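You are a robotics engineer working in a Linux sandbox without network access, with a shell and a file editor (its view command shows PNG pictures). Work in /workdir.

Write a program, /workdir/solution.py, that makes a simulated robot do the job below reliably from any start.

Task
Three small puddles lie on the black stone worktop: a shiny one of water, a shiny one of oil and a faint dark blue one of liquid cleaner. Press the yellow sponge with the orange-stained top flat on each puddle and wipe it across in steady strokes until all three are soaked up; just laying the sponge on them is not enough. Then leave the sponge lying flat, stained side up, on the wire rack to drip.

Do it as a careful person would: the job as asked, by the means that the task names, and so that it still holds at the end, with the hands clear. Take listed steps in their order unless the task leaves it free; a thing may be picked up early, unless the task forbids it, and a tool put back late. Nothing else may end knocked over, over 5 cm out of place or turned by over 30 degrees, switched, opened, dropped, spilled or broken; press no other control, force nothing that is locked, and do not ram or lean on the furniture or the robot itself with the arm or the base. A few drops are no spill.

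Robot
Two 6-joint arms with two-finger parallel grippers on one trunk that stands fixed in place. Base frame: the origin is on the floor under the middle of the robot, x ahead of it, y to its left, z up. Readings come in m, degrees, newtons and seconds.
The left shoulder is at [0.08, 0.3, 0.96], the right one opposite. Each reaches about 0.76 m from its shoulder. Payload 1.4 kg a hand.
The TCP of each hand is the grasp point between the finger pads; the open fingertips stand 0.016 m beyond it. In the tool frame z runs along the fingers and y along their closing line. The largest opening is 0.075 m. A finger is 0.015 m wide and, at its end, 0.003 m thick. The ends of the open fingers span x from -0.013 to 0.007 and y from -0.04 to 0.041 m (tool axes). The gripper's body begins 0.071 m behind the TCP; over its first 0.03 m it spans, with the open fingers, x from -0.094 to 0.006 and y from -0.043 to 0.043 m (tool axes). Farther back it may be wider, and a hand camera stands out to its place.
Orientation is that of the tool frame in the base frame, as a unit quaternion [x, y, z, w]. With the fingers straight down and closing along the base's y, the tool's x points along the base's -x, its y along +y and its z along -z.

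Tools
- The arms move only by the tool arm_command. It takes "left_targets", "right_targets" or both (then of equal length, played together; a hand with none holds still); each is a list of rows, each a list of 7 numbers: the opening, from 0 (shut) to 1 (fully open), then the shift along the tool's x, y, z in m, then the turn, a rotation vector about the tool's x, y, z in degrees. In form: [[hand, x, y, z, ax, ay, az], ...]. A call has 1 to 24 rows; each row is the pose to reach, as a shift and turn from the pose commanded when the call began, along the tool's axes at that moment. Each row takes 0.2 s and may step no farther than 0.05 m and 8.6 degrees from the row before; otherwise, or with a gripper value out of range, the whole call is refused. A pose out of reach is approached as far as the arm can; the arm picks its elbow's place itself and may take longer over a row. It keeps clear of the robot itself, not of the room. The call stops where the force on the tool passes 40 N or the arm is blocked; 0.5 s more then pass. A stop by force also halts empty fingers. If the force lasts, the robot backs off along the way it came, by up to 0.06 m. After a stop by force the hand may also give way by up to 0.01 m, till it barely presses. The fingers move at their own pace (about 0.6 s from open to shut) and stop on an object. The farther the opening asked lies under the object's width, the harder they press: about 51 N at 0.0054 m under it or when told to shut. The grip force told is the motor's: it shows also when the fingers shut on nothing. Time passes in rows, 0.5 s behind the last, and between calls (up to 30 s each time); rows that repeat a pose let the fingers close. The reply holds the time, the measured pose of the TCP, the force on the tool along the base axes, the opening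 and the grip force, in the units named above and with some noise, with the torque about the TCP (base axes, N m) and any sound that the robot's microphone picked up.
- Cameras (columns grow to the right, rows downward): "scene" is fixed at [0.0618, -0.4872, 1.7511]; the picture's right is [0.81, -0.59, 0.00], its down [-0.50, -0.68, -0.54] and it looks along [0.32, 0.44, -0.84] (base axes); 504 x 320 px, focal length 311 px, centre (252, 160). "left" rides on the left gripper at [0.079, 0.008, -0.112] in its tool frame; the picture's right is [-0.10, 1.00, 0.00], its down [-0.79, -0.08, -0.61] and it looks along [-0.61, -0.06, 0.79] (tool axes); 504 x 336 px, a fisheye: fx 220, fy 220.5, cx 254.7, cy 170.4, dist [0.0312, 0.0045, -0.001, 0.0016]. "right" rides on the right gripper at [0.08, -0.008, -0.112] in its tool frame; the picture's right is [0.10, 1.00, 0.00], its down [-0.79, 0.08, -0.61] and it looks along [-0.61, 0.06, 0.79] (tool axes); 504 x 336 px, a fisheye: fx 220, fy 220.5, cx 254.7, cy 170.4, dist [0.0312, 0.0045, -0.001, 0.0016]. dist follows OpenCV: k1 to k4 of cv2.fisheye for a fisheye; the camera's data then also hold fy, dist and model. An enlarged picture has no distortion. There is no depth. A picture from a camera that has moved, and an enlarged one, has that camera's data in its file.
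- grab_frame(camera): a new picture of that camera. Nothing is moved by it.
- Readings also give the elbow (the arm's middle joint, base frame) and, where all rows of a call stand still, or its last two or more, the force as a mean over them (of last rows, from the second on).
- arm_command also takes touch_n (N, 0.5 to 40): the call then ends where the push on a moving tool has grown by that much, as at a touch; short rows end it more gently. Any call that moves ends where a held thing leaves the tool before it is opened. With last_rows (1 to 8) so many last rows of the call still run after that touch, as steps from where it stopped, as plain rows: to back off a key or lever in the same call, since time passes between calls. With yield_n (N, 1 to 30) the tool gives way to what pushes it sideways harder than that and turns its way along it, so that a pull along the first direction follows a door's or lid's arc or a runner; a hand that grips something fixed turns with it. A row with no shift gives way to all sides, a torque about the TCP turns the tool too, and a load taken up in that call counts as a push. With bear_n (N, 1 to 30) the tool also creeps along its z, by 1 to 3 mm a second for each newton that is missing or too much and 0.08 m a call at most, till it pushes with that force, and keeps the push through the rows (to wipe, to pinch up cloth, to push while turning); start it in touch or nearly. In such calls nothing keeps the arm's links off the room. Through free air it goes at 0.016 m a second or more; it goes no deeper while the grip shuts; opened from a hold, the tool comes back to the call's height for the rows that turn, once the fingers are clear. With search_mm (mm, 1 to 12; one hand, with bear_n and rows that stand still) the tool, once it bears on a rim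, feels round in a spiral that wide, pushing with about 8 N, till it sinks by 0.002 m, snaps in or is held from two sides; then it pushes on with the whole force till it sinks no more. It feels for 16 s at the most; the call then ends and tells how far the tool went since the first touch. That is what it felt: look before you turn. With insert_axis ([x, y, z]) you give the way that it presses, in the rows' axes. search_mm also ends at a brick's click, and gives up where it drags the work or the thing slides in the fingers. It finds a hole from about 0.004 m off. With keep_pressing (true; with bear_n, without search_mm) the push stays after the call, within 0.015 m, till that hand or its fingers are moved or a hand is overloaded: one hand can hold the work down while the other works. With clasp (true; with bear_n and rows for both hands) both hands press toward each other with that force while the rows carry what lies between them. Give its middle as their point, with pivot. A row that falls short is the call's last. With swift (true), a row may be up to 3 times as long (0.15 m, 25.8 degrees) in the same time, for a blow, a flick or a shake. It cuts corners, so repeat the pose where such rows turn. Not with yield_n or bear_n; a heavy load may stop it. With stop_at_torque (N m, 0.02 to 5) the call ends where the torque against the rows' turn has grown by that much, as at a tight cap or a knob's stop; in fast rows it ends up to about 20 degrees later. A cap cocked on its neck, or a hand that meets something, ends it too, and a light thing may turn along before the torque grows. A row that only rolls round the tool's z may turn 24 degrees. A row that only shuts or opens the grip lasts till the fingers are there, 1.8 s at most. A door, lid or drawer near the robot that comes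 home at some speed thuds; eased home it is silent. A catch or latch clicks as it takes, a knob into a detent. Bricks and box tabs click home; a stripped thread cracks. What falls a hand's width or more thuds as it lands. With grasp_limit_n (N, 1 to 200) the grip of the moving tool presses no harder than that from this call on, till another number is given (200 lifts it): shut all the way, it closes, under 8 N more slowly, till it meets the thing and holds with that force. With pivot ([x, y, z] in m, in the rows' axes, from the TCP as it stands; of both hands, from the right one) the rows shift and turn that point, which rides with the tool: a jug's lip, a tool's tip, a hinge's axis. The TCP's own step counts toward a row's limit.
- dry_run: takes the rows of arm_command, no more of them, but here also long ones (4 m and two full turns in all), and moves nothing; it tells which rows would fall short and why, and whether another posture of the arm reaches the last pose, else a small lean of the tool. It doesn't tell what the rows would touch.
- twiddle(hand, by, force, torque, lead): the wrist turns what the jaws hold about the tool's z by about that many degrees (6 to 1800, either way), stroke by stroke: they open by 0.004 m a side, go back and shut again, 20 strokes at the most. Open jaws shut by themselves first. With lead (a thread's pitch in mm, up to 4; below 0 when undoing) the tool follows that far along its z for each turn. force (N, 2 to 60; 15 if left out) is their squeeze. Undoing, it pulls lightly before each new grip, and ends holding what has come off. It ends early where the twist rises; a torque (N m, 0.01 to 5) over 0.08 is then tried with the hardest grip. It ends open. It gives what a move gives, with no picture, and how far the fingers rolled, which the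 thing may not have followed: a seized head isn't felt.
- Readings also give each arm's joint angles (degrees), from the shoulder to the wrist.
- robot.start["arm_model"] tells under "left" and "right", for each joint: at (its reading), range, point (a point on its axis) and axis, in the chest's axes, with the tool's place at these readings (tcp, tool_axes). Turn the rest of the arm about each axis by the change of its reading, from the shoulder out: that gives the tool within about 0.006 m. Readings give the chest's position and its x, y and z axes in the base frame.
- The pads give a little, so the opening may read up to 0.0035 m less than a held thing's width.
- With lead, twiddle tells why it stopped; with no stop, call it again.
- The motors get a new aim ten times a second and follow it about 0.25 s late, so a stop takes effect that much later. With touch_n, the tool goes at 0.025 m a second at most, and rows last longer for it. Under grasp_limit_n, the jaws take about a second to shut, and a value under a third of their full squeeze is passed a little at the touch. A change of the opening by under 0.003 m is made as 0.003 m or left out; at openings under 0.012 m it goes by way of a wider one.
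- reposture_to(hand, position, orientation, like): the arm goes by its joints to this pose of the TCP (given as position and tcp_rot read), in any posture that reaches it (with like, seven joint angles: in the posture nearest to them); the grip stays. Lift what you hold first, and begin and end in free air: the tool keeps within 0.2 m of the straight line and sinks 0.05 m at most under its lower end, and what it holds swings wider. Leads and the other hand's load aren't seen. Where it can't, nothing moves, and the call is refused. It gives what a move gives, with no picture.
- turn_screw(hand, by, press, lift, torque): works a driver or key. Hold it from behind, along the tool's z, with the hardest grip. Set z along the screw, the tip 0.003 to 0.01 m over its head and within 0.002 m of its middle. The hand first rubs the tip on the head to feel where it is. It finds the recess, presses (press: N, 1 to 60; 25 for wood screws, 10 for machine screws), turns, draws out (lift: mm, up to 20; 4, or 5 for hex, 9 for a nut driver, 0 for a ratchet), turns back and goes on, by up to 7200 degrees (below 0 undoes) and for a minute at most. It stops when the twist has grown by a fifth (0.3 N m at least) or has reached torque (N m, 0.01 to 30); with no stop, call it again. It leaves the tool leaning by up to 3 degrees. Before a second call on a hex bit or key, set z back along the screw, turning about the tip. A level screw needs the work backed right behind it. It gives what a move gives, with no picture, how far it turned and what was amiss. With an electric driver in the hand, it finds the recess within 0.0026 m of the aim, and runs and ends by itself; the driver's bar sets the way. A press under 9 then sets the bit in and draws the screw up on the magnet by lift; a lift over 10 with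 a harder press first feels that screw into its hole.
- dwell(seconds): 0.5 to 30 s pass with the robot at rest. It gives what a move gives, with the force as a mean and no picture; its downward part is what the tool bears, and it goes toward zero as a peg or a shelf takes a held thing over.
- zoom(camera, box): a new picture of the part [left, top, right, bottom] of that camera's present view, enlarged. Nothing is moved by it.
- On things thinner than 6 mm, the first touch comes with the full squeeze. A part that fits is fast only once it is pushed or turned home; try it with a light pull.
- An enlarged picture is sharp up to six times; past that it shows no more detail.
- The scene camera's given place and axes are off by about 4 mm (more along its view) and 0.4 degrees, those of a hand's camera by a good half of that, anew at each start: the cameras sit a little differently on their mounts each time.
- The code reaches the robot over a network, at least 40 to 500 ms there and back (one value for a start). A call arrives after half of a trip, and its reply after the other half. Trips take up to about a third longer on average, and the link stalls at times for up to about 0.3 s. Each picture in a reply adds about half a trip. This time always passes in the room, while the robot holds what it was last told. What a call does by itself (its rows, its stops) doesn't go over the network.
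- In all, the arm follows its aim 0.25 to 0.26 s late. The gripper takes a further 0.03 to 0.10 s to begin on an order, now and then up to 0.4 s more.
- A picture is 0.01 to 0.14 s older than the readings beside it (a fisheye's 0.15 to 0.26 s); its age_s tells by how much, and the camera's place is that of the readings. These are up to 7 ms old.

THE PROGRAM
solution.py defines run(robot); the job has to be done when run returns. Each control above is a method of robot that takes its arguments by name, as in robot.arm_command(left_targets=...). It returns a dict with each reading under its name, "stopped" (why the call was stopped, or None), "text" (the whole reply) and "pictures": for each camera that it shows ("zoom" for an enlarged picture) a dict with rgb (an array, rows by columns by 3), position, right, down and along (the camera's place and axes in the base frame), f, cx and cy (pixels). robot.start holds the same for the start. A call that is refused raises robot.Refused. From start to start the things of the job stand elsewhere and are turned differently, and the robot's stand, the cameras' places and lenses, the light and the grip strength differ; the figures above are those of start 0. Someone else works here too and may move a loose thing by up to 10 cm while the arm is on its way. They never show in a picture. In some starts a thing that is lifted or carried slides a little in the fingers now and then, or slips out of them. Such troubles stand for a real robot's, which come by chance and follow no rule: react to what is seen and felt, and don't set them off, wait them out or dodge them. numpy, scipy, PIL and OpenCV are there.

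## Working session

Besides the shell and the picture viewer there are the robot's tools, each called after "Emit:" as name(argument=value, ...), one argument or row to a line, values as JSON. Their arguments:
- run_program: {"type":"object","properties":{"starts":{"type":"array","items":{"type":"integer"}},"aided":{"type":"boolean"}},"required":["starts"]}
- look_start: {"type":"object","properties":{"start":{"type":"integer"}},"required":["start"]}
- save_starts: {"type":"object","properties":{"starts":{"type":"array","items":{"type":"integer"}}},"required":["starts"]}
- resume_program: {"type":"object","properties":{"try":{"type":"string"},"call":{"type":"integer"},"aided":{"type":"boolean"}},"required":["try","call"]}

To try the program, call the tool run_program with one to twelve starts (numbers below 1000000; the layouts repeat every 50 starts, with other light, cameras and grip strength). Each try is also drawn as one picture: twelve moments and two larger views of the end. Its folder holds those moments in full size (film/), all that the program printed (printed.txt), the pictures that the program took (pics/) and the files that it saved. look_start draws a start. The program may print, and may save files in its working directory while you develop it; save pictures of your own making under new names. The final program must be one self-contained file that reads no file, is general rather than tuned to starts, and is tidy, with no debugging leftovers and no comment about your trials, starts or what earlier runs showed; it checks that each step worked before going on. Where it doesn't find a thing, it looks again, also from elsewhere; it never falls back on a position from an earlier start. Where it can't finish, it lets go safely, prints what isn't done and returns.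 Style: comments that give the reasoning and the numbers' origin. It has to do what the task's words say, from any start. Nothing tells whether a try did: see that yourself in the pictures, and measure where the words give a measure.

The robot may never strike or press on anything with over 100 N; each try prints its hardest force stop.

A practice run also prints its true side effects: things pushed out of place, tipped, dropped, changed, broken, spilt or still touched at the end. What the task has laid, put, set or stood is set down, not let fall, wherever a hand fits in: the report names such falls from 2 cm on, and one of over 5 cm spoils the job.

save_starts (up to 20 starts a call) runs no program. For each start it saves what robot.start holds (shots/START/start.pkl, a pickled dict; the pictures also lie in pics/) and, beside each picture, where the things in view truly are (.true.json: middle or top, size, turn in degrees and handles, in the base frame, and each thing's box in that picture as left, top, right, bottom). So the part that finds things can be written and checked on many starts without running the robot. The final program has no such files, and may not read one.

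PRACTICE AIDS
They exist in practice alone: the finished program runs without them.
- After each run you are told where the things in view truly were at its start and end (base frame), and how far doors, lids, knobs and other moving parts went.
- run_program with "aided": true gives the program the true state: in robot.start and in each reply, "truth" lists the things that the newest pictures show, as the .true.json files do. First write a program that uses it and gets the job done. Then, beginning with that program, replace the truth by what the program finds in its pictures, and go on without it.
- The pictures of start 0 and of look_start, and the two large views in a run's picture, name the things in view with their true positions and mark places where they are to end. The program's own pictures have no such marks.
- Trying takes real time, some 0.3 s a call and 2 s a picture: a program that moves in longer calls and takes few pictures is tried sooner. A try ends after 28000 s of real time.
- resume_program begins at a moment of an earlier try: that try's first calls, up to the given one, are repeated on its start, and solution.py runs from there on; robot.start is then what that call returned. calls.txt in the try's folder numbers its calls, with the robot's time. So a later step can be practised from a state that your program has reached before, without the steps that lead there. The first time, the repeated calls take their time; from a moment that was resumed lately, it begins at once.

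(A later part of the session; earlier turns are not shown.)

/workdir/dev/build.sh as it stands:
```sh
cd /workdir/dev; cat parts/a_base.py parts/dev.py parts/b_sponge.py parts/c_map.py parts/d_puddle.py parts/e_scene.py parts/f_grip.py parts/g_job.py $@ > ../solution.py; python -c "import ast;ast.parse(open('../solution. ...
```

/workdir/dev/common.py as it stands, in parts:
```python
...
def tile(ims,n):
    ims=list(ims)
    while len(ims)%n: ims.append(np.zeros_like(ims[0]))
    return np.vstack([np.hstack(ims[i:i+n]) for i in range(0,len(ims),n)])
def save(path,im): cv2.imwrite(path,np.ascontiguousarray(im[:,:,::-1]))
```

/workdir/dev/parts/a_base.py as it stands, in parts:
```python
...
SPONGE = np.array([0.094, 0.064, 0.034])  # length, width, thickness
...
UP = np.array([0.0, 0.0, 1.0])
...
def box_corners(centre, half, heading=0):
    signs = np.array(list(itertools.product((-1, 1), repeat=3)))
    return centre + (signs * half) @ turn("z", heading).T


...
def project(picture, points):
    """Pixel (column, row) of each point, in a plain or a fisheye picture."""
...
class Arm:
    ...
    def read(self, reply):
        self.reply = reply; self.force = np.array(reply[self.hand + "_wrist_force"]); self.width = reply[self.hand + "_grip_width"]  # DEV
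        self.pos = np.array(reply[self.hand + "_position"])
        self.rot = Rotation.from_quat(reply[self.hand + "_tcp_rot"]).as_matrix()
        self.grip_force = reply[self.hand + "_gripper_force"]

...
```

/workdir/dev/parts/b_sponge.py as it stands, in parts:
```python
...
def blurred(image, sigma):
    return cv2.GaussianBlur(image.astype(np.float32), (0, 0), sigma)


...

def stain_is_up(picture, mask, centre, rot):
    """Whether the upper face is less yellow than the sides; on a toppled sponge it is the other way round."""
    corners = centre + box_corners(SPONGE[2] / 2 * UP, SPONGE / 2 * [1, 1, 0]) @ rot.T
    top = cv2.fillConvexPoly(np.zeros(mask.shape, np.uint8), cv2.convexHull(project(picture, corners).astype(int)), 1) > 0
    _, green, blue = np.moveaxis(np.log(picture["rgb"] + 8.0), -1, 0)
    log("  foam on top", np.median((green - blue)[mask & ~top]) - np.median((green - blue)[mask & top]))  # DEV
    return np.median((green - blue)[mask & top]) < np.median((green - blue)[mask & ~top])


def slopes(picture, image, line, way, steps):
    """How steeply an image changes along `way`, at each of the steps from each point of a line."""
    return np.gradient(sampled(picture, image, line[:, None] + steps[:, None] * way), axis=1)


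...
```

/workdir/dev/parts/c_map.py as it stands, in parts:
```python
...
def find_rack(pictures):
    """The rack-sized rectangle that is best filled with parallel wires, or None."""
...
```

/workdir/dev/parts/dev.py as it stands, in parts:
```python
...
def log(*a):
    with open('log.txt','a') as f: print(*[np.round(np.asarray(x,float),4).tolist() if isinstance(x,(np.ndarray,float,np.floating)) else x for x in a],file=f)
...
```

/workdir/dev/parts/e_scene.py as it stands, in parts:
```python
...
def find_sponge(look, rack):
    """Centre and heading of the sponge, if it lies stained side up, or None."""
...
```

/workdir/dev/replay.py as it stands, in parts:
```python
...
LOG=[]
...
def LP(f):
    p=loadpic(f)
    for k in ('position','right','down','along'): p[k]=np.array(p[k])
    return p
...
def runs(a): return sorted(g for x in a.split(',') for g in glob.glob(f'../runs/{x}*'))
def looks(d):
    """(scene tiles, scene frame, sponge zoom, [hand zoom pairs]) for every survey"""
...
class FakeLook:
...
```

```bash
cd /workdir/dev; cat parts/f_grip.py parts/g_job.py
```

```text
# ---------------------------------------------------------------- with the sponge in hand

# The TCP's place in the sponge's axes. The fingers' slanted ends then hold it at its middle and
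# stay 6 mm above its underside, so that only foam touches the stone.
GRIP = np.array([-0.005, 0.0, 0.009])
GRIP_WIDTH = 0.034  # squeezed to half its width, the foam gives 6 to 11 N and its ends stay flat
HOLDING = 3.0       # N of grip force; with less, the fingers are empty
# The tool's tilt: more of it reaches farther, but past 46 the hand's camera comes too near the worktop.
TILTS = range(34, 47, 2)
# The sponge is carried low, so that it falls little if it slips: this far above the worktop or
# the rack, which allows for its ends drooping by 6 mm and for the arm's height straying by 10.
OVER_TABLE, OVER_RACK = 0.018, 0.024
DROOP = 0.006
PRESS = 3.0  # N; enough to flatten the foam on the stone, while the drag stays within what the grip holds


def grip_pose(centre, heading, tilt):
    return centre + turn("z", heading) @ GRIP, tool_rotation(heading, tilt)


def see_end(arm, centre, rot):
    """The sponge's centre as the hand's camera sees it now, near the one given."""
    offset = arm.camera_offset * arm.rot[:, 1]
    return fit_end(Look(arm.robot, arm.hand).whole, centre + offset, rot) - offset


class Grip:
    """The sponge in a hand.

    The arm's readings are off by millimetres and degrees, and so is the scene camera. The pose read
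    at the grip, with the sponge at a place known from that camera, ties the two together.
    """

    def __init__(self, arm, scene, centre, heading):
        self.arm, self.scene = arm, scene
        self.taken_at = self.place = centre, heading
        self.shift = arm.pos - centre - turn("z", heading) @ GRIP
        self.rot = scene.rack.resting(centre, heading)[1].T @ arm.aim_rot
        self.first_seen = self.last_seen = self.axes = None
        # How far the soft joints leave the tool behind its aim (shift, turn) under the drag of a stroke
        # towards the robot and of one to the right. These are first guesses; each stroke measures it anew.
        self.give = [(np.array([0.028, 0.008, 0]), np.array([2, -7, -1])),
                     (np.array([0.016, 0.022, 0]), np.array([3, -5, 2]))]

    def close(self, seen, axes):
        """Shuts the fingers and notes, in the tool's axes, how the sponge sits in them."""
        arm = self.arm
        arm.set_opening(GRIP_WIDTH)
        log("gripped", arm.width, arm.grip_force, self.shift)  # DEV
        if arm.grip_force < HOLDING:
            raise Setback("the fingers shut on nothing")
        self.first_seen = self.last_seen = arm.rot.T @ (see_end(arm, seen, axes) - arm.pos)
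        self.axes = arm.rot.T @ axes

    def pose(self, centre, heading):
        """The tool's pose that has the sponge level at this place."""
        return centre + turn("z", heading) @ GRIP + self.shift, turn("z", heading) @ self.rot

    def check(self):
        """Looks whether the sponge has slid in the fingers; returns how much lower than usual it hangs."""
        arm = self.arm
        self.last_seen = arm.rot.T @ (see_end(arm, arm.pos + arm.rot @ self.last_seen, arm.rot @ self.axes) - arm.pos)
        slid = self.axes.T @ (self.last_seen - self.first_seen)
        log("slid", slid, STRENGTH[-3:])  # DEV
        if np.linalg.norm(slid) > 0.02:  # by then the fingers hold only its rim
            raise Setback("the sponge slid in the fingers")
        return max(0, -slid[2] - DROOP)

    def carry(self, poses, **options):
        for _ in range(3):
            done = self.arm.follow(poses, **options)
            if self.arm.grip_force < HOLDING:
                break
            if done:
                return
            # Foam that relaxes in the fingers can read as a lost load too; the camera tells which it is.
            log("flicker")  # DEV
            self.check()
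            poses = poses[-1:]
        raise Setback("the sponge slipped out")

    def hold_height(self, height):
        """Goes by the height read, since the joints' friction leaves the tool up to 15 mm off its aim."""
        arm = self.arm
        for _ in range(4):
            if abs(height - arm.pos[2]) > 0.005:
                self.carry([(arm.aim_pos + (height - arm.pos[2]) * UP, arm.aim_rot)], speed=0.08)

    def carry_to(self, centre, heading):
        """Carries the sponge in stages, short ones over the light rack, with height and grip checked for each."""
        origin, old_heading = self.place

        def stages(length):
            shares = np.linspace(0, 1, 2 + int(np.linalg.norm(centre - origin) / length))
            return [(origin + (centre - origin) * k, old_heading + (heading - old_heading) * k) for k in shares]

        crosses = any(self.scene.rack.overlap(*place) > -0.003 for place in stages(0.02))
        clearance = RACK[2] + OVER_RACK if crosses else OVER_TABLE
        height = TABLE + clearance + SPONGE[2] / 2 + GRIP[2] + self.shift[2]
        self.hold_height(height)
        for place in stages(0.05 if crosses else 0.12)[1:]:
            self.hold_height(height + self.check())
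            pos, rot = self.pose(*place)
            self.carry([(np.r_[pos[:2], self.arm.aim_pos[2]], rot)], speed=0.1)
            self.place = place

    def lower(self):
        """Brings the sponge down where it is, till it rests on what lies under it."""
        height, _ = self.scene.rack.resting(*self.place)
        self.hold_height(height + GRIP[2] + self.shift[2] - 0.002)

    def release(self):
        """Opens, and draws the fingers up and a little back, away from the sponge's far end."""
        arm = self.arm
        arm.set_opening(OPENING)
        arm.move(arm.aim_pos + 0.06 * UP - 0.015 * unit(heading_of(arm.aim_rot)), speed=0.08)

    def stroke(self, start, end, heading):
        """Presses the sponge down at `start`, draws it to `end` at a steady pace and lifts it."""
        arm = self.arm
        self.carry_to(start, heading)
        self.lower()
        pos, rot = self.pose(start, heading)
        press = {"bear_n": PRESS, "insert_axis": (rot.T @ -UP).tolist()}
        self.carry([], settle=4, **press)
        # The aim leads by what the joints give, so that the sponge stays flat and keeps to its lane.
        way = np.argmax(np.abs(end - start))
        lag, twist = self.give[way]
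        lead, eased = np.r_[pos[:2], arm.aim_pos[2]] - lag, spin(-twist) @ rot
        speed = (np.linalg.norm(lag) + np.linalg.norm(end - start)) / 4.4  # 22 rows: one call, with no halt
        self.carry([(lead, eased), (lead + end - start, eased)], speed=speed, **press)
        self.place = end, heading
        self.give[way] = (np.clip(arm.pos - arm.aim_pos, -0.04, 0.04) * [1, 1, 0],
                          np.clip(spin_of(arm.rot @ arm.aim_rot.T), -9, 9))
        pos, rot = self.pose(end, heading)
        log("stroked", start, end, arm.pos - pos)  # DEV
        if np.linalg.norm(arm.pos - pos) > 0.03:  # half the sponge's width
            raise Setback("the sponge didn't get across")
        # Pressing has lowered the robot's own aim by some 25 mm, which the lift has to make up for.
        self.carry([(np.r_[pos[:2], arm.aim_pos[2] + 0.025 + OVER_TABLE], rot)], speed=0.08)
        self.hold_height(pos[2] + OVER_TABLE)
        # So take the aim from the reading again: after a rise, friction holds the tool about 8 mm under it.
        arm.aim_pos = arm.pos + 0.008 * UP


def plan_strokes(wet, rack, front):
    """Strokes (start, end, heading) of the sponge's middle that cover each set of wet points twice.

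    They begin on dry stone beyond a puddle and are drawn towards the robot, because the soft arm pulls
    more steadily than it pushes. The second pass reaches wider and takes up what the first pushed aside.
    """
    heading = np.clip(folded(rack.heading, 0, 90), -10, 10)  # along the rack, to get close to it
    axes = turn("z", heading)
    half_length, half_width, half_height = SPONGE / 2
    boxes = sorted((((points @ axes).min(0), (points @ axes).max(0)) for points in wet), key=lambda box: -box[1][0])
    # Other things stand beyond the farthest puddle, so the sponge's far end stays within 2 cm of it.
    # Its middle stays within 2 cm of where the worktop is known to reach.
    farthest, nearest = boxes[0][1][0] + 0.02 - half_length, front - 0.02

    def stroke(start, end):
        return axes @ [*start, TABLE + half_height], axes @ [*end, TABLE + half_height], heading

    def lanes(start, end, right, left):
        span = sorted((right + half_width, left - half_width))
        free = [y for y in np.arange(span[0], span[1] + 0.002, 0.002)
                if clears(rack, stroke((start, y), (end, y)), 0.005)]
        # At 4 cm apart the lanes overlap by a third.
        spaced = np.linspace(free[0], free[-1], 1 + int(np.ceil((free[-1] - free[0]) / 0.04))) if free else []
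        return [stroke((start, y), (end, y)) for y in spaced]

    first_pass, second_pass = [], []
    for (near, right, _), (far, left, _) in boxes:
        start = far + half_length + 0.003
        if start <= farthest:
            first_pass += lanes(start, max(nearest, near + 0.015), right - 0.015, left + 0.015)
        else:
            # With no room beyond it, sweep the puddle from its left; that pushes some liquid 2 cm on.
            middle = (near + far) / 2
            first_pass.append(stroke((middle, left + half_width + 0.004), (middle, right + half_width - 0.005)))
            start, right = farthest, right - 0.02
        end = min(start - 0.04, max(nearest, min(near - 0.01, start - 0.1)))  # 10 cm or more, where there is room
        second_pass += lanes(start, end, right - 0.028, left + 0.028)
    return first_pass + second_pass


def clears(rack, stroke, gap):
    start, end, heading = stroke
    return max(rack.overlap(start, heading), rack.overlap(end, heading)) < -gap


# ---------------------------------------------------------------- taking the sponge

FINGERTIP = np.array([-0.003, 0.0, 0.016])  # in the tool's axes, from the robot's description
ENTRY = 0.015  # the fingers go round the sponge this much too high, as the arm's height jumps when it stretches


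def reaches(arm, centre, heading, tilt):
    """Whether the arm can hold the sponge over this place with 10 mm to spare for corrections."""
    pos, rot = grip_pose(centre, heading, tilt)
    return arm.linkage.spare(pos + OVER_TABLE * UP, rot) > 0.01


def can_grasp(arm, rack, centre, heading, tilt):
    """Whether the arm reaches the sponge with its fingers, and its low-hanging camera, clear of the rack."""
    fingers = box_corners(centre, [0.015, 0.042, 0], heading)
    camera = centre - np.outer([0.15, 0.24], unit(heading))  # where it is at the grip and on the way in
    free = rack.inset(fingers).max() < -0.008 and (tilt <= 42 or rack.inset(camera).max() < -0.02)
    raised = rack.inset(centre) > 0 or rack.props(centre, heading)
    return (free or raised) and reaches(arm, centre, heading, tilt)


def grasp_tilt(arm, rack, centre, heading, tilts):
    """The first of the tilts at which the arm can take the sponge, or None."""
    heading = folded(heading, arm.bearing(centre))
    return next((tilt for tilt in tilts if can_grasp(arm, rack, centre, heading, tilt)), None)


def handy_places(arm, scene, centre, heading, tilt):
    """Places on the worktop, and turns of the sponge, at which the arm can take it; the least change first.

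    They lie no farther from the robot than the sponge does, where other things stand, and still
    do if the sponge ends up 15 mm too far out, 5 mm aside or turned by 6 degrees.
    """
    changes = itertools.product(np.arange(-0.24, 0.01, 0.02), np.arange(-0.24, 0.25, 0.02), range(-60, 61, 15))
    for dx, dy, twist in sorted(changes, key=lambda change: np.hypot(*change[:2]) + 0.0007 * abs(change[2])):
        place = np.array([centre[0] + dx, centre[1] + dy, TABLE + SPONGE[2] / 2])
        if (scene.rack.overlap(place, heading + twist) < -0.015
                and sponge_corners(place, heading + twist)[:, 0].min() > scene.front
                and all(grasp_tilt(arm, scene.rack, place + [0.015, aside, 0], heading + twist + turned, [tilt])
                        for aside in (-0.005, 0.005) for turned in (-6, 6))):
            yield place, twist


def drag_path(arm, centre, goal, twist):
    """Poses that slide and turn the sponge to the goal with the fingertips pressed 14 mm into its top, or None."""
    bearing = arm.bearing(centre)
    shares = np.linspace(0, 1, 7)
    # Best press on its middle, with the tool as upright as the reach allows. The left hand's
    # camera passes over the rack, so it has to stay higher.
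    for short, tilt in itertools.product((0, 0.01, 0.02), range(24, 55 if arm.hand == "right" else 45, 2)):
        tips = [centre + (goal - centre) * k + (SPONGE[2] / 2 - 0.014) * UP - short * unit(bearing + twist * k)
                for k in shares]
        rots = [tool_rotation(bearing + twist * (k - 0.25), tilt) for k in shares]
        poses = [(tip - rot @ FINGERTIP, rot) for tip, rot in zip(tips, rots)]
        if all(arm.linkage.spare(pos + 0.03 * UP, rot) > 0.008 for pos, rot in poses):
            return poses
    return None


def sight(arm, rack, centre, heading):
    """The sponge's centre and axes as a hand hovering behind it sees them, if it is still at this place."""
    look = Look(arm.robot, arm.hand)
    if arm.opening == 1:
        arm.camera_offset = finger_offset(look.whole, arm.pos, arm.rot)
    _, expected = rack.resting(centre, heading)
    for close in look.close_up(centre, [0.08, 0.08, 0.035]):
        mask = sponge_mask(close, centre)
        if mask is None:
            break
        seen, axes, share = fit_sponge(close, mask, centre, expected, [0.02, 0.02, 0.015, 4, 4, 8])
        seen = seen - arm.camera_offset * arm.rot[:, 1]
        # With the tool's misread turn taken out, the two cameras mostly agree within 15 mm. If they don't,
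        # the sponge may have been moved; it hasn't if a new look with both gives the same difference.
        earlier, arm.drift = arm.drift, expected @ axes.T @ (seen - arm.pos) - (centre - arm.pos)
        log("hand fit", seen - centre, spin_of(expected.T @ axes), share, arm.camera_offset, arm.drift)  # DEV
        if share > 0.6 and (np.hypot(*arm.drift[:2]) < 0.015 or np.linalg.norm(arm.drift - earlier) < 0.008):
            return seen, axes
    raise Setback("the sponge isn't where it was seen")


def drag(arm, rack, centre, heading, poses):
    """Slides the sponge along a drag_path; two fingertips 3 cm apart turn it too."""
    pos, rot = poses[0]
    log("drag", arm.hand, centre, heading, poses[-1][0] - pos, heading_of(poses[-1][1]) - heading_of(rot))  # DEV
    arm.opening = 0.03 / OPENING
    arm.swing_to(arm.bearing(centre))
    arm.move(pos + 0.07 * UP - 0.07 * unit(arm.bearing(centre)), rot, settle=1)
    sight(arm, rack, centre, heading)
    arm.move(pos + arm.drift + 0.035 * UP)
    arm.move(pos + arm.drift, speed=0.05, settle=1)
    arm.follow([(pos + arm.drift, rot) for pos, rot in poses], speed=0.04)
    arm.move(arm.aim_pos + (arm.aim_pos - arm.pos) * [1, 1, 0], speed=0.04)  # make up for the tool's lag
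    arm.move(arm.aim_pos + 0.08 * UP, speed=0.1)


def go_round(arm, rack, centre, heading, tilt):
    """Brings the open fingers round the sponge; returns its centre and axes as the hand sees them.

    They have 5 mm to spare on each side, less than the arm's error, and a finger that lands on an edge
    would tip the sponge. So they come in from its end, with a look and a correction at every step.
    """
    pos, rot = grip_pose(centre, heading, tilt)
    above = pos - 0.09 * unit(heading) + 0.06 * UP
    arm.opening = 1.0
    arm.swing_to(arm.bearing(above))
    arm.move(above, rot, settle=1)
    first, axes = sight(arm, rack, centre, heading)
    yaw, _, roll = Rotation.from_matrix(axes).as_euler("ZYX", degrees=True)
    rot = turn("z", yaw) @ turn("x", roll) @ tool_rotation(0, tilt)

    def miss(back=0, high=0):
        """The way, in the sponge's axes, to a place so far behind and above the grip."""
        return GRIP + [-back, 0, high] - axes.T @ (arm.pos - seen)

    def step(shift):
        arm.move(arm.aim_pos + axes @ shift, rot, speed=0.05, settle=1)
        now = see_end(arm, seen, axes)
        log("  end", axes.T @ (now - first), axes.T @ (arm.pos - now) - GRIP, STRENGTH[-3:])  # DEV
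        if np.linalg.norm(now - first) > 0.022:  # a misread turn of 6 degrees makes 12 mm over the way in
            raise Setback("the sponge moved as the fingers went round it")
        return now

    seen = first
    for back in 0.092, 0.079, 0.066:  # at the last, the fingertips are 10 mm short of its end
        seen = step(miss(back, ENTRY))
    for _ in range(3):
        if abs(miss()[1]) > 0.003:
            seen = step(miss() * [0, 1, 0])
    for back in 0.044, 0.022, 0:
        seen = step(miss(back, ENTRY))
    for _ in range(6):
        if not -0.002 < miss()[2] < 0.004:
            seen = step(np.clip(miss(), -0.009, 0.009) * [0, 1, 1])
    log("entered")  # DEV
    return seen, axes


def rack_place(arm, rack, tilt):
    """(Inset, centre, heading) of the place that the arm reaches farthest inside the rack; 5 cm is enough."""
    places = [(rack.centre + rack.axes @ [x, y, SPONGE[2] / 2], heading)
              for x in np.arange(-0.13, 0.131, 0.01) for y in np.arange(-0.08, 0.081, 0.01)
              for heading in (0, -20 * arm.outward, -40 * arm.outward)]
    options = [(round(min(rack.inset(sponge_corners(*place)).min(), 0.05), 3), *place) for place in places]
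    options.sort(key=lambda option: (-option[0], np.linalg.norm(option[1] - arm.linkage.base)))
    return next((option for option in options if reaches(arm, *option[1:], tilt)), (-np.inf, None, None))


# ---------------------------------------------------------------- the job

ON_RACK = 0.012  # the sponge is on the rack if all of it lies this far inside; the cameras judge that to 1 cm


class Job:
    def __init__(self, robot):
        self.left, self.right = Arm(robot, "left"), Arm(robot, "right")
        self.scene = Scene(robot, {"left": self.left, "right": self.right})
        self.grip = None

    def persist(self, step, *arguments):
        """Does a step; after a setback it lets go and begins that step again."""
        for _ in range(8):
            try:
                return step(*arguments)
            except Setback as setback:
                reason = str(setback)
                log("SETBACK", reason, truth_now(self.scene.robot))  # DEV
                self.let_go()
        raise GiveUp(reason)

    def let_go(self):
        """Sets the sponge down where it is, if it is still held, and opens the hand."""
        grip, self.grip = self.grip, None
        if grip:
            with contextlib.suppress(Setback):
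                if grip.arm.grip_force >= HOLDING:
                    grip.lower()
            with contextlib.suppress(Setback):
                grip.release()

    def grasp(self, arm, tilt):
        centre, heading = self.scene.sponge
        heading = folded(heading, arm.bearing(centre))
        seen, axes = go_round(arm, self.scene.rack, centre, heading, tilt)
        self.grip = Grip(arm, self.scene, centre, heading)
        self.grip.close(seen, axes)

    def set_down(self, centre, heading):
        self.grip.carry_to(centre, heading)
        log("set down", centre, heading)  # DEV
        self.let_go()

    def bring_near(self, arm, tilt):
        """Gets the sponge to where the arm can take it: by lifting it if a hand can, else by sliding it."""
        rack, (centre, heading) = self.scene.rack, self.scene.sponge
        helpers = sorted((self.left, self.right), key=lambda helper: np.linalg.norm(centre - helper.linkage.base))
        for helper in helpers:
            helper_tilt = grasp_tilt(helper, rack, centre, heading, TILTS[3:])
            if not helper_tilt:
                continue
            heading = folded(heading, helper.bearing(centre))
            for place, twist in handy_places(arm, self.scene, centre, heading, tilt):
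                if can_grasp(helper, rack, place, heading + twist, helper_tilt):
                    log("relay", helper.hand, place, heading + twist)  # DEV
                    self.grasp(helper, helper_tilt)
                    return self.set_down(place, heading + twist)
        for helper in helpers:
            for place, twist in itertools.islice(handy_places(helper, self.scene, centre, heading, tilt), 3):
                poses = drag_path(helper, centre, place, twist)
                if poses:
                    return drag(helper, rack, centre, heading, poses)
        raise GiveUp("the sponge lies out of reach")

    def take(self, arm, tilts):
        """Takes the sponge, as last surveyed, at the first of the tilts that will do, and returns that tilt."""
        for _ in range(5):
            rack, sponge = self.scene.rack, self.scene.sponge
            tilt = grasp_tilt(arm, rack, *sponge, tilts)
            log("take", arm.hand, tilts, tilt)  # DEV
            if tilt and not rack.props(*sponge):  # a leaning sponge would sit askew, so it is laid flat first
                self.grasp(arm, tilt)
                return tilt
            self.bring_near(arm, tilts[-1])
            self.scene.survey()
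        raise GiveUp("the sponge can't be brought within reach")

    def wipe_lane(self, stroke, tilts):
        if self.grip:
            self.scene.check_rack()
        else:
            self.scene.survey()
            self.take(self.right, tilts)
        if clears(self.scene.rack, stroke, 0.002):
            self.grip.stroke(*stroke)

    def put_back(self):
        if self.grip:
            self.set_down(*self.grip.taken_at)

    def wipe_puddles(self):
        """Wipes with the right hand, on whose side the puddles lie, till none of them shows any more."""
        puddles = self.persist(self.scene.find_puddles)
        wet = {liquid: np.vstack([spot.points for spot in pair]) for liquid, pair in puddles.items()}
        for _ in range(3):
            if not wet:
                break
            strokes = plan_strokes(wet.values(), self.scene.rack, self.scene.front)
            tilts = [tilt for tilt in TILTS
                     if all(reaches(self.right, start, heading, tilt) for start, _, heading in strokes)]
            for stroke in strokes:
                self.persist(self.wipe_lane, stroke, tilts or TILTS[-1:])
            self.persist(self.put_back)  # a hand that holds the sponge would hide the worktop
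            wet = self.persist(self.scene.still_wet, puddles)
        faults = [f"no {liquid} is to be seen" for liquid in LIQUIDS if liquid not in puddles]
        faults += [f"some {liquid} is left" for liquid in wet]
        if faults:
            raise GiveUp(", ".join(faults))

    def lies_on_rack(self):
        """Stands back and looks; the survey finds only a sponge that lies stained side up."""
        self.scene.survey()
        log("inset", self.scene.rack.inset(sponge_corners(*self.scene.sponge)).min())  # DEV
        return self.scene.rack.inset(sponge_corners(*self.scene.sponge)).min() > ON_RACK

    def lay_on_rack(self):
        if self.lies_on_rack():
            return
        insets = {arm: {tilt: rack_place(arm, self.scene.rack, tilt)[0] for tilt in TILTS}
                  for arm in (self.right, self.left)}
        # The right hand has just put the sponge down and can take it again as it lies, so it goes
        # first if it gets the sponge 28 mm inside, twice the error of setting it down.
        arm = max(insets, key=lambda arm: min(max(insets[arm].values()), 0.028))
        best = min(max(insets[arm].values()), 0.04)
        tilt = self.take(arm, [tilt for tilt in TILTS if insets[arm][tilt] >= best]) if best > ON_RACK else None
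        inset, *place = rack_place(arm, self.scene.rack, tilt) if tilt else (best,)
        if inset <= ON_RACK:
            raise GiveUp("the rack is out of reach")
        self.set_down(*place)
        if not self.lies_on_rack():
            raise Setback("the sponge doesn't lie well on the rack")

    def leave_on_rack(self):
        self.persist(self.lay_on_rack)


def run(robot):
    job = Job(robot)
    for step, name in (job.wipe_puddles, "wiping up the puddles"), (job.leave_on_rack, "laying the sponge on the rack"):
        try:
            step()
        except (GiveUp, robot.Refused) as reason:
            print(f"Not done: {name} ({reason}).")
            with contextlib.suppress(Setback, robot.Refused):
                job.let_go()
                job.scene.stand_back()
```

```bash
cd /workdir/dev; cat replay.py; cat t_all.py; ls ../runs
```

```text
# offline replay of the looking steps from a run's pictures
import glob,os,pickle,sys,json,re,time
from common import loadpic,tile,save,gam
for f in ['a_base','dev','b_sponge','c_map','d_puddle','e_scene','f_grip','g_job']: exec(open(f'parts/{f}.py').read())
LOG=[]
def log(*a): LOG.append([np.round(np.asarray(x,float),4).tolist() if isinstance(x,(np.ndarray,float,np.floating)) else x for x in a])
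def LP(f):
    p=loadpic(f)
    for k in ('position','right','down','along'): p[k]=np.array(p[k])
    return p
def pics(d):
    return sorted((int(os.path.basename(f).split('_')[0]),os.path.basename(f).split('_')[1][:-4],f) for f in glob.glob(d+'/pics/*.png'))
def runs(a): return sorted(g for x in a.split(',') for g in glob.glob(f'../runs/{x}*'))
def looks(d):
    """(scene tiles, scene frame, sponge zoom, [hand zoom pairs]) for every survey"""
    P=[p for p in pics(d) if p[0]>0]; out=[]
    code=''.join({'zoom':'z','scene':'s'}.get(p[1],'h') for p in P)
    old=int(os.path.basename(d)[:3])<25
    for m in re.finditer(r'(z{5,6})s*(s)(z)s*((?:hzz)*)' if old else r'(s)(z{5,6}?)s?(z)((?:hzz)*|$)(?!z)',code):
        t,s=(1,2) if old else (2,1)
        out.append(([p[2] for p in P[m.start(t):m.end(t)]],P[m.start(s)][2],P[m.start(3)][2],[[P[k+1][2],P[k+2][2]] for k in range(m.start(4),m.end(4),3)]))
    return out
class FakeLook:
    def __init__(s,whole,close): s.whole=LP(whole); s.close=LP(close)
    def close_up(s,c,h): return [s.close]
def corr(p,e): return {**p,**{a:e.T@p[a] for a in('right','down','along')}}
def views_of(look,errors):
    tiles=[LP(f) for f in look[0]]; rack=find_rack(tiles); sp=find_sponge(FakeLook(look[1],look[2]),rack); things=[rack.corners(),sponge_corners(*sp)]
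    V=[View(tiles,things)]
    for n,h in enumerate(look[3]):
        ps=[LP(f) for f in h]
        if n not in errors: errors[n]=camera_error(ps,V[0])
        V.append(View([corr(p,errors[n]) for p in ps],things))
    return V,rack,sp
from replay import *
from multiprocessing import Pool
start=pickle.load(open('../shots/0/start.pkl','rb'))
class R: pass
R.start=start; arm=Arm(R,'right')
def one(d):
    LOG.clear(); L=looks(d); H=[l for l in L if l[3]]; err={}
    V,rack,sp=views_of(H[0],err)
    pud={l:agreed([s for v in V for s in v.spots(l)]) for l in LIQUIDS}
    wet=[np.vstack([s.points for s in p]) for p in pud.values() if p]
    S=plan_strokes(wet,rack,rack.corners()[:,0].min())
    tilts=[t for t in TILTS if all(reaches(arm,s,h,t) for s,_,h in S)]
    out=f'{d[8:]} found {len(wet)} strokes {len(S)} tilts {tilts[:1]} worst {min(arm.linkage.spare(grip_pose(s,h,46)[0]+0.018*UP,tool_rotation(h,46)) for s,_,h in S):.3f}'
    for h in H[1:2]:
        W,_,_=views_of(h,err); later=dict(zip(V,W)); out+=' rem '+str([len(remains_of(p,later)) for p in pud.values() if p])
    if not L[-1][3]: views_of(L[-1],err)
    return out+' shares '+str([l[4] for l in LOG if l[0]=='scene fit' for l in [[0]+l]])+' foam '+str([l[1] for l in LOG if 'foam' in l[0]])
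if __name__=='__main__':
    with Pool(2) as p:
        for o in p.imap(one,runs(sys.argv[1])): print(o,flush=True)
004_start10
005_start10
006_start10
007_start10
008_start0
008_start16
008_start4
008_start5
009_start10
010_start100
010_start102
010_start103
010_start105
010_start106
010_start108
010_start109
010_start113
010_start116
010_start117
010_start120
010_start125
011_start16
011_start40
011_start45
012_start34
012_start46
013_start46
014_start27
014_start40
014_start45
015_start27
016_start27
017_start40
018_start40
019_start27
019_start40
020_start201
020_start203
020_start206
020_start208
020_start211
020_start246
021_start212
021_start214
021_start215
021_start218
021_start219
021_start221
021_start223
021_start228
021_start229
021_start248
022_start262
023_start262
024_start212
```

```bash
cd /workdir/dev; cat common.py; ls ../runs/014_start27/pics | grep png | tr '\n' ' '; cat ../runs/014_start27/log.txt | grep -v '^  [rl] ' | head -60
```

```text
import pickle, json, numpy as np, cv2
def load(i): return pickle.load(open(f'/workdir/shots/{i}/start.pkl','rb'))
def truth(i,c='scene'): return json.load(open(f'/workdir/shots/{i}/pics/000_{c}.true.json'))['things']
def project(p, P):
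    d=np.asarray(P,float)-np.asarray(p['position'])
    x=d@np.asarray(p['right']); y=d@np.asarray(p['down']); z=d@np.asarray(p['along'])
    if p.get('model')=='fisheye':
        r=np.hypot(x,y)+1e-12; th=np.arctan2(r,z); k=p['dist']
        td=th*(1+k[0]*th**2+k[1]*th**4+k[2]*th**6+k[3]*th**8)
        return p['cx']+p['f']*td*x/r, p['cy']+p['fy']*td*y/r, th<1.35
    ok=z>0.01; z=np.where(ok,z,1)
    return p['cx']+p['f']*x/z, p['cy']+p.get('fy',p['f'])*y/z, ok
def ortho(p,z=0.9,x=(0.3,0.8),y=(-0.35,0.35),res=0.001,interp=cv2.INTER_CUBIC):
    xs=np.arange(x[1],x[0],-res); ys=np.arange(y[1],y[0],-res)
    X,Y=np.meshgrid(xs,ys,indexing='ij')
    u,v,ok=project(p,np.stack([X,Y,np.full_like(X,z)],-1))
    u=np.where(ok,u,-10)
    return cv2.remap(p['rgb'],(u-0.5).astype(np.float32),(v-0.5).astype(np.float32),interp)
def loadpic(path):
    p=json.load(open(path[:-4]+'.json')); p['rgb']=cv2.imread(path)[:,:,::-1].copy(); return p
def gam(im,g=0.6): return (255*(im/255.)**g).astype(np.uint8)
def tile(ims,n):
    ims=list(ims)
    while len(ims)%n: ims.append(np.zeros_like(ims[0]))
    return np.vstack([np.hstack(ims[i:i+n]) for i in range(0,len(ims),n)])
def save(path,im): cv2.imwrite(path,np.ascontiguousarray(im[:,:,::-1]))
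000_left.png 000_right.png 000_scene.png 004_zoom.png 005_zoom.png 006_zoom.png 007_zoom.png 008_zoom.png 009_zoom.png 010_scene.png 011_scene.png 012_zoom.png 013_scene.png 017_right.png 018_zoom.png 019_zoom.png 023_right.png 024_zoom.png 025_zoom.png 030_left.png 032_zoom.png 033_zoom.png 036_scene.png 037_zoom.png 038_scene.png 042_right.png 043_zoom.png 045_right.png 046_zoom.png 053_scene.png 055_scene.png 056_right.png 058_scene.png 063_scene.png 064_zoom.png 065_scene.png 069_right.png 070_zoom.png 078_scene.png 079_zoom.png 080_scene.png 084_right.png 085_zoom.png 093_scene.png 094_zoom.png 095_scene.png 099_right.png 100_zoom.png 102_right.png 103_zoom.png 109_scene.png 111_scene.png 112_right.png 119_zoom.png 120_right.png 121_scene.png 123_scene.png 128_scene.png 129_zoom.png 130_scene.png 133_right.png 134_zoom.png 136_right.png 138_zoom.png 141_scene.png 142_zoom.png 143_scene.png 146_right.png 147_zoom.png 149_right.png 150_zoom.png 154_scene.png 155_zoom.png 156_scene.png 159_right.png 160_zoom.png 162_right.png 163_zoom.png 167_scene.png 168_zoom.png 169_scene.png 172_right.png 173_zoom.png 175_right.png 176_zoom.png 180_scene.png 181_zoom.png 182_scene.png 185_right.png 186_zoom.png 188_right.png 189_zoom.png 193_scene.png 194_zoom.png 195_scene.png 198_right.png 199_zoom.png 201_right.png 202_zoom.png 206_scene.png 207_zoom.png 208_scene.png 211_right.png 212_zoom.png 214_right.png 215_zoom.png 219_scene.png 220_zoom.png 221_scene.png 224_right.png 225_zoom.png 227_right.png 228_zoom.png rack [0.6038, 0.1581, 0.918] 0.2635999917984009 0.5511 [([0.6, 0.16, 0.918], 0.0)]
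scene fit [0.5869, -0.0306, 0.9175] -1.1724 0.975 ([0.584, -0.033, 0.917], -1.3, 0.932)
aligned [-0.1318, -0.882, 1.2447] -0.09719999879598618 -0.03189999982714653
aligned [0.4159, -0.579, 1.5104] -0.11150000244379044 -0.03280000016093254
aligned [1.3295, 1.1353, -0.877] -0.09809999912977219 -0.027300000190734863
puddle water [(1, 0.331, [0.45, -0.154], [0.076, 0.088]), (3, 0.358, [0.453, -0.155], [0.075, 0.088])]
puddle oil [(2, 0.153, [0.733, -0.329], [0.066, 0.044]), (3, 0.257, [0.736, -0.343], [0.072, 0.09])]
puddle cleaner [(0, 0.347, [0.592, -0.148], [0.072, 0.095]), (1, 0.312, [0.592, -0.149], [0.077, 0.093])]
scene fit [0.5869, -0.0306, 0.9175] -1.1987 0.975 ([0.584, -0.033, 0.917], -1.3, 0.932)
take right range(46, 48, 2) 46
hand fit [-0.0043, 0.0057, 0.004] [0.4612, 0.5562, 1.2818] 0.9917
hand fit [-0.0003, 0.0002, -0.0002] [0.5048, 0.6647, 1.6869] 0.975
entered [-0.001, -0.0003, 0.001] ([0.608, -0.019, 0.917], 18.8, 0.932)
gripped 0.0353 7.5 [-0.0057, 0.0053, 0.0048] ([0.609, -0.019, 0.917], 20.8, 0.935)
SLIPPED stopped in row 2 (right hand): the held thing left the tool; the commanded pose is now the measured one ([0.609, -0.019, 0.929], 20.6, 0.949)
scene fit [0.6096, -0.0151, 0.9174] 21.2892 0.9833 ([0.607, -0.018, 0.917], 21.4, 0.932)
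take right range(46, 48, 2) None
drag [0.6096, -0.0151, 0.9174] 21.2892 [0.6096, -0.0351, 0.9174] 21.2892
hand fit [-0.0041, 0.0028, 0.0063] [0.1714, -0.0951, 1.4311] 0.975
scene fit [0.6094, -0.0178, 0.9175] 21.9483 1.0 ([0.606, -0.02, 0.917], 21.7, 0.932)
take right range(46, 48, 2) None
drag [0.6094, -0.0178, 0.9175] 21.9483 [0.6094, -0.0378, 0.9175] 21.9483
hand fit [-0.0036, 0.0021, 0.0065] [0.1036, -0.1393, 1.1671] 0.975
scene fit [0.6098, -0.0196, 0.9175] 22.8296 0.9917 ([0.607, -0.022, 0.917], 22.9, 0.932)
take right range(46, 48, 2) 46
hand fit [-0.0045, 0.0038, 0.006] [-0.1261, -0.0199, 1.2918] 0.9833
hand fit [-0.0007, 0.001, -0.0] [-0.0119, -0.0028, 1.4652] 0.9917
entered [-0.0008, -0.0013, -0.0008] ([0.633, -0.006, 0.917], 35.8, 0.933)
gripped 0.0339 6.8 [-0.0053, 0.0032, 0.0052] ([0.635, -0.003, 0.917], 35.7, 0.935)
([0.436, -0.177, 0.939], 21.1, 0.987)
SLIPPED None ([0.41, -0.19, 0.948], 84.5, 0.996)
scene fit [0.3967, -0.1862, 0.9172] 52.2055 0.7833 ([0.415, -0.188, 0.948], 53.3, 0.995)
take right range(46, 48, 2) 46
hand fit [0.0036, 0.0034, 0.0164] [-0.3761, -5.4466, -4.5472] 0.725
hand fit [-0.0411, -0.0317, 0.0059] [1.6018, -1.5254, -4.7753] 0.4917
scene fit [0.3966, -0.1861, 0.9171] 51.9288 0.7167 ([0.415, -0.188, 0.948], 53.3, 0.995)
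take right range(46, 48, 2) 46
hand fit [0.0021, 0.0012, 0.0163] [-2.2735, -5.4307, -4.9911] 0.7333
hand fit [-0.043, -0.0298, 0.0052] [2.6894, -1.1761, -2.3064] 0.5833
scene fit [0.397, -0.1864, 0.9172] 53.2095 0.7 ([0.415, -0.188, 0.948], 53.3, 0.995)
take right range(46, 48, 2) 46
hand fit [0.0002, 0.0003, 0.0166] [-1.6206, -5.0614, -4.2222] 0.7333
hand fit [-0.0376, -0.0294, 0.0056] [2.6021, -2.8681, -3.4168] 0.5
scene fit [0.3966, -0.186, 0.917] 51.9054 0.75 ([0.415, -0.188, 0.948], 53.3, 0.995)
take right range(46, 48, 2) 46
hand fit [-0.0015, -0.0028, 0.0171] [-2.5353, -4.2909, -4.9044] 0.75
hand fit [-0.0443, -0.0301, 0.0078] [2.3804, -4.1641, -2.3156] 0.5
scene fit [0.3969, -0.1858, 0.917] 52.3396 0.7083 ([0.415, -0.188, 0.948], 53.3, 0.995)
take right range(46, 48, 2) 46
hand fit [-0.0005, -0.0015, 0.0176] [-0.7343, -4.43, -4.7488] 0.7083
hand fit [-0.0408, -0.0296, 0.0055] [0.9827, -2.2828, -3.9307] 0.4667
scene fit [0.3967, -0.1862, 0.9171] 52.2788 0.7417 ([0.415, -0.188, 0.948], 53.3, 0.995)
take right range(46, 48, 2) 46
hand fit [0.0006, 0.0004, 0.0172] [-0.5122, -4.8276, -4.2215] 0.7167
hand fit [-0.0375, -0.0294, 0.0057] [4.254, -2.8635, -3.5228] 0.5583
scene fit [0.3967, -0.1862, 0.9172] 52.3672 0.7083 ([0.415, -0.188, 0.948], 53.3, 0.995)
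take right range(46, 48, 2) 46
hand fit [-0.0011, -0.0015, 0.017] [-2.0239, -4.7925, -4.1812] 0.7583
hand fit [-0.0403, -0.0333, 0.0059] [-0.076, -2.7723, -5.7435] 0.6167
scene fit [0.3965, -0.186, 0.917] 51.7449 0.775 ([0.415, -0.188, 0.948], 53.3, 0.995)
```

```bash
cd /workdir/dev; cat > t_stain.py <<'EOF'
from replay import *
ims=[]
fs=['../runs/014_start27/pics/129_zoom.png','../runs/014_start27/pics/142_zoom.png']
for d in runs('021,020'):
    L=looks(d); fs+= [L[0][2],L[-1][2]]
for f in fs[:30]:
    im=LP(f)['rgb']; ims.append(cv2.resize(im,(252,190)))
save('../view/a.png',tile(ims,6))
EOF
python t_stain.py
```

```text
(no output)
```

View /workdir/view/a.png

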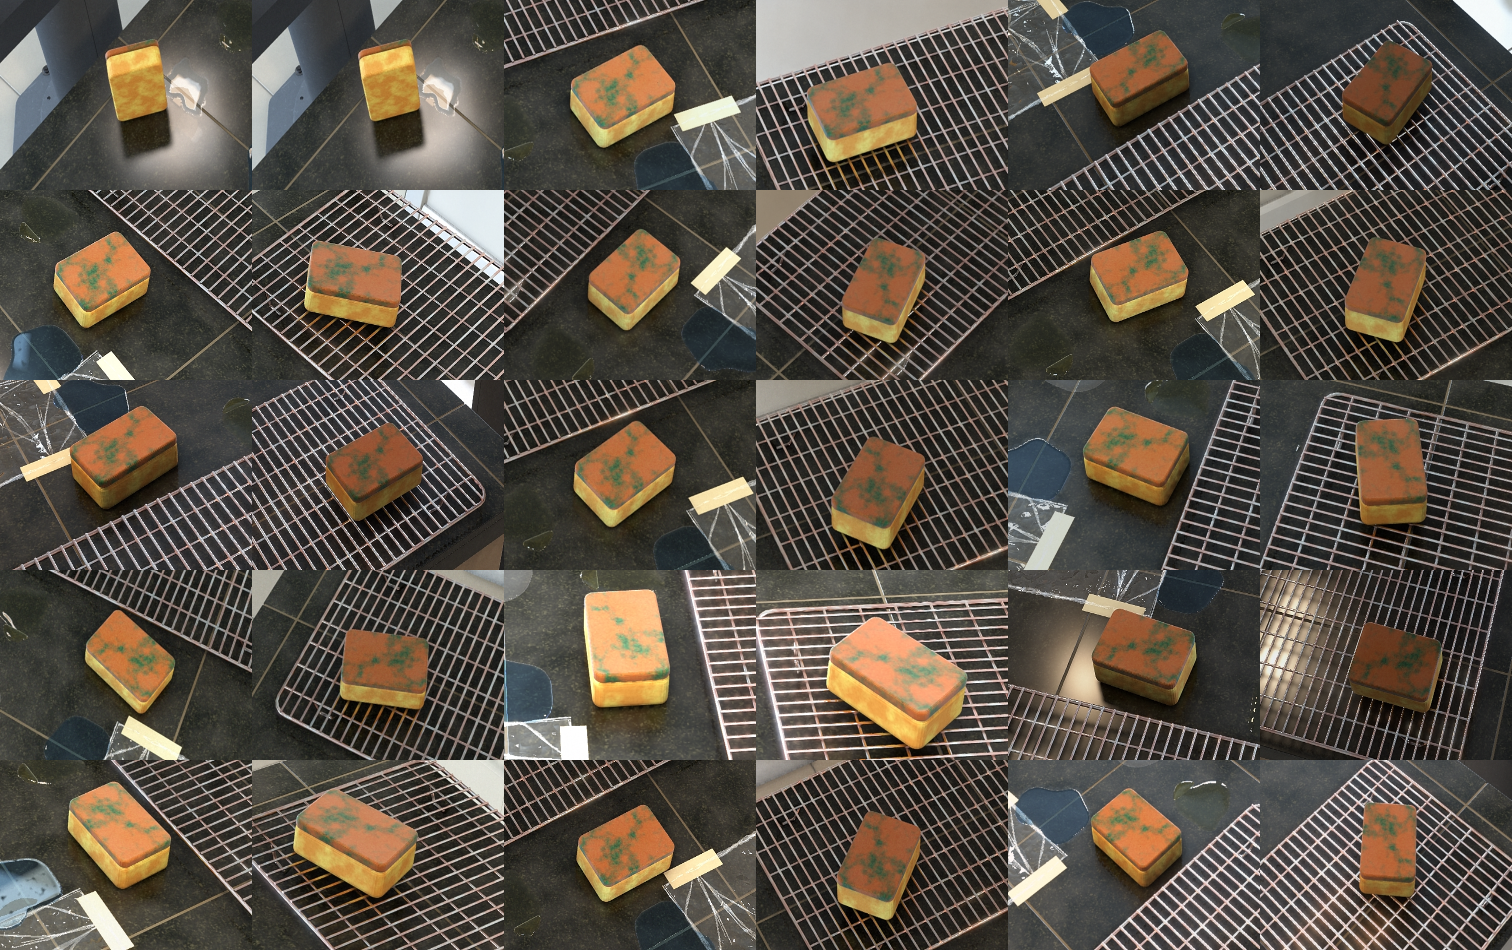

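```bash
cd /workdir/dev; cat > t_stain.py <<'EOF'
from replay import *
import replay
res=[]
def stain(picture, mask, centre, rot):
    corners = centre + box_corners(SPONGE[2] / 2 * UP, SPONGE / 2 * [1, 1, 0]) @ rot.T
    top = cv2.fillConvexPoly(np.zeros(mask.shape, np.uint8), cv2.convexHull(project(picture, corners).astype(int)), 1) > 0
    r,g,b=np.moveaxis(blurred(picture['rgb'],1),-1,0)
    hue=np.degrees(np.arctan2(np.sqrt(3)*(g-b),2*r-g-b))
    res.append(np.round([np.percentile(hue[top&mask],25),np.percentile(hue[top&mask],50),np.percentile(hue[mask&~top],25),np.percentile(hue[mask&~top],50),np.percentile(hue[mask&~top],75)]).tolist())
    return True
replay.stain_is_up=stain
d='../runs/014_start27'; L=looks(d); rack=find_rack([LP(f'{d}/pics/00{k}_zoom.png') for k in range(4,10)])
for k in (129,142,155,168):
    LOG.clear(); r=find_sponge(FakeLook(f'{d}/pics/{k-1}_scene.png',f'{d}/pics/{k}_zoom.png'),rack); print('standing',r and res[-1],[l[3] for l in LOG])
for d in runs('017,018,019,020,021,022,023,024'):
    L=looks(d)
    for l in (L[0],L[-1]):
        LOG.clear();rack=find_rack([LP(f) for f in l[0]]); r=find_sponge(FakeLook(l[1],l[2]),rack); print(d[8:],r and res[-1],[l[3] for l in LOG[1:]])
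EOF
python t_stain.py
```

```text
standing [36.0, 40.0, 33.0, 37.0, 40.0] [0.7667]
standing [36.0, 40.0, 33.0, 37.0, 40.0] [0.7]
standing [36.0, 40.0, 33.0, 37.0, 40.0] [0.7333]
standing [36.0, 40.0, 33.0, 37.0, 40.0] [0.7667]Traceback (most recent call last):
  File "/workdir/dev/t_stain.py", line 17, in <module>
    for l in (L[0],L[-1]):
              ~^^^
IndexError: list index out of range
```

```bash
cd /workdir/dev; sed -i 's/for l in (L\[0\],L\[-1\]):/for l in L[:1]+L[-1:]:/' t_stain.py; python t_stain.py
```

```text
standing [36.0, 40.0, 33.0, 37.0, 40.0] [0.7667]
standing [36.0, 40.0, 33.0, 37.0, 40.0] [0.7]
standing [36.0, 40.0, 33.0, 37.0, 40.0] [0.7333]
standing [36.0, 40.0, 33.0, 37.0, 40.0] [0.7667]
019_start27 [24.0, 26.0, 35.0, 39.0, 44.0] [0.9833]
019_start27 [22.0, 24.0, 33.0, 36.0, 41.0] [0.9667]
019_start40 [21.0, 23.0, 30.0, 33.0, 36.0] [1.0]
019_start40 [19.0, 21.0, 30.0, 34.0, 39.0] [1.0]
020_start201 [24.0, 26.0, 37.0, 42.0, 49.0] [0.9917]
020_start201 [20.0, 23.0, 37.0, 40.0, 47.0] [0.9917]
020_start203 [21.0, 23.0, 33.0, 37.0, 40.0] [0.9833]
020_start203 [20.0, 22.0, 32.0, 37.0, 40.0] [0.9833]
020_start206 [23.0, 26.0, 35.0, 39.0, 44.0] [1.0]
020_start206 [21.0, 23.0, 34.0, 37.0, 42.0] [0.9917]
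020_start208 [22.0, 24.0, 37.0, 42.0, 47.0] [0.9667]
020_start208 [20.0, 22.0, 33.0, 39.0, 45.0] [0.9333]
020_start211 [23.0, 25.0, 38.0, 42.0, 47.0] [0.9917]
020_start211 [20.0, 22.0, 34.0, 40.0, 48.0] [0.95]
020_start246 [20.0, 23.0, 30.0, 34.0, 38.0] [0.9917]
020_start246 [19.0, 21.0, 29.0, 33.0, 38.0] [1.0]
021_start212 [22.0, 24.0, 36.0, 40.0, 46.0] [1.0]
021_start212 [20.0, 22.0, 32.0, 38.0, 45.0] [0.9917]
021_start214 [24.0, 26.0, 33.0, 36.0, 40.0] [0.9833]
021_start214 [21.0, 23.0, 32.0, 36.0, 41.0] [0.975]
021_start215 [24.0, 27.0, 35.0, 41.0, 46.0] [1.0]
021_start215 [22.0, 24.0, 33.0, 38.0, 43.0] [0.95]
021_start218 [29.0, 30.0, 34.0, 37.0, 44.0] [0.8333]
021_start218 [21.0, 23.0, 32.0, 36.0, 40.0] [0.9417]
021_start219 [21.0, 23.0, 33.0, 36.0, 40.0] [0.9083]
021_start219 [21.0, 23.0, 33.0, 36.0, 40.0] [0.9833]
021_start221 [24.0, 26.0, 34.0, 38.0, 43.0] [0.975]
021_start221 [21.0, 23.0, 32.0, 36.0, 41.0] [0.9417]
021_start223 [22.0, 24.0, 36.0, 39.0, 45.0] [1.0]
021_start223 [20.0, 22.0, 31.0, 38.0, 44.0] [0.9917]
021_start228 [22.0, 24.0, 31.0, 34.0, 37.0] [1.0]
021_start228 [20.0, 22.0, 30.0, 34.0, 39.0] [0.9417]
021_start229 [20.0, 21.0, 30.0, 33.0, 37.0] [0.95]
021_start229 [17.0, 19.0, 29.0, 33.0, 36.0] [0.95]
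021_start248 [22.0, 24.0, 30.0, 33.0, 38.0] [1.0]
021_start248 [20.0, 22.0, 30.0, 33.0, 38.0] [0.9667]
022_start262 [24.0, 26.0, 34.0, 39.0, 43.0] [1.0]
022_start262 [24.0, 26.0, 34.0, 39.0, 43.0] [1.0]
023_start262 [24.0, 26.0, 34.0, 39.0, 43.0] [1.0]
023_start262 [23.0, 25.0, 34.0, 38.0, 42.0] [0.9917]
024_start212 [22.0, 24.0, 36.0, 40.0, 46.0] [1.0]
024_start212 [21.0, 23.0, 36.0, 40.0, 46.0] [1.0]
```

```bash
cd /workdir/dev; python - <<'EOF'
s=open('parts/b_sponge.py').read()
a=s.index('def stain_is_up'); b=s.index('def slopes')
s=s[:a]+'''def stain_is_up(picture, mask, centre, rot):
    """Whether the upper face is more orange than the sides: the stain's hue lies about 12 degrees under the foam's."""
    corners = project(picture, centre + box_corners(SPONGE[2] / 2 * UP, SPONGE / 2 * [1, 1, 0]) @ rot.T)
    top = cv2.fillConvexPoly(np.zeros(mask.shape, np.uint8), cv2.convexHull(corners.astype(np.int32)), 1) > 0
    red, green, blue = np.moveaxis(blurred(picture["rgb"], 1), -1, 0)
    hue = np.degrees(np.arctan2(np.sqrt(3) * (green - blue), 2 * red - green - blue))
    log("  hue step", np.median(hue[mask & ~top]) - np.median(hue[mask & top]))  # DEV
    return np.median(hue[mask & top]) < np.median(hue[mask & ~top]) - 2


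'''+s[b:]
open('parts/b_sponge.py','w').write(s)
EOF
sh build.sh; cat lg.sh
```

```text
# lg.sh RUN [pattern] : the log without move lines
for d in /workdir/runs/$1*; do echo "== $d"; grep -v '^  [lr] t' $d/log.txt | grep -E "${2:-.}" | cut -c1-${3:-170}; done
```

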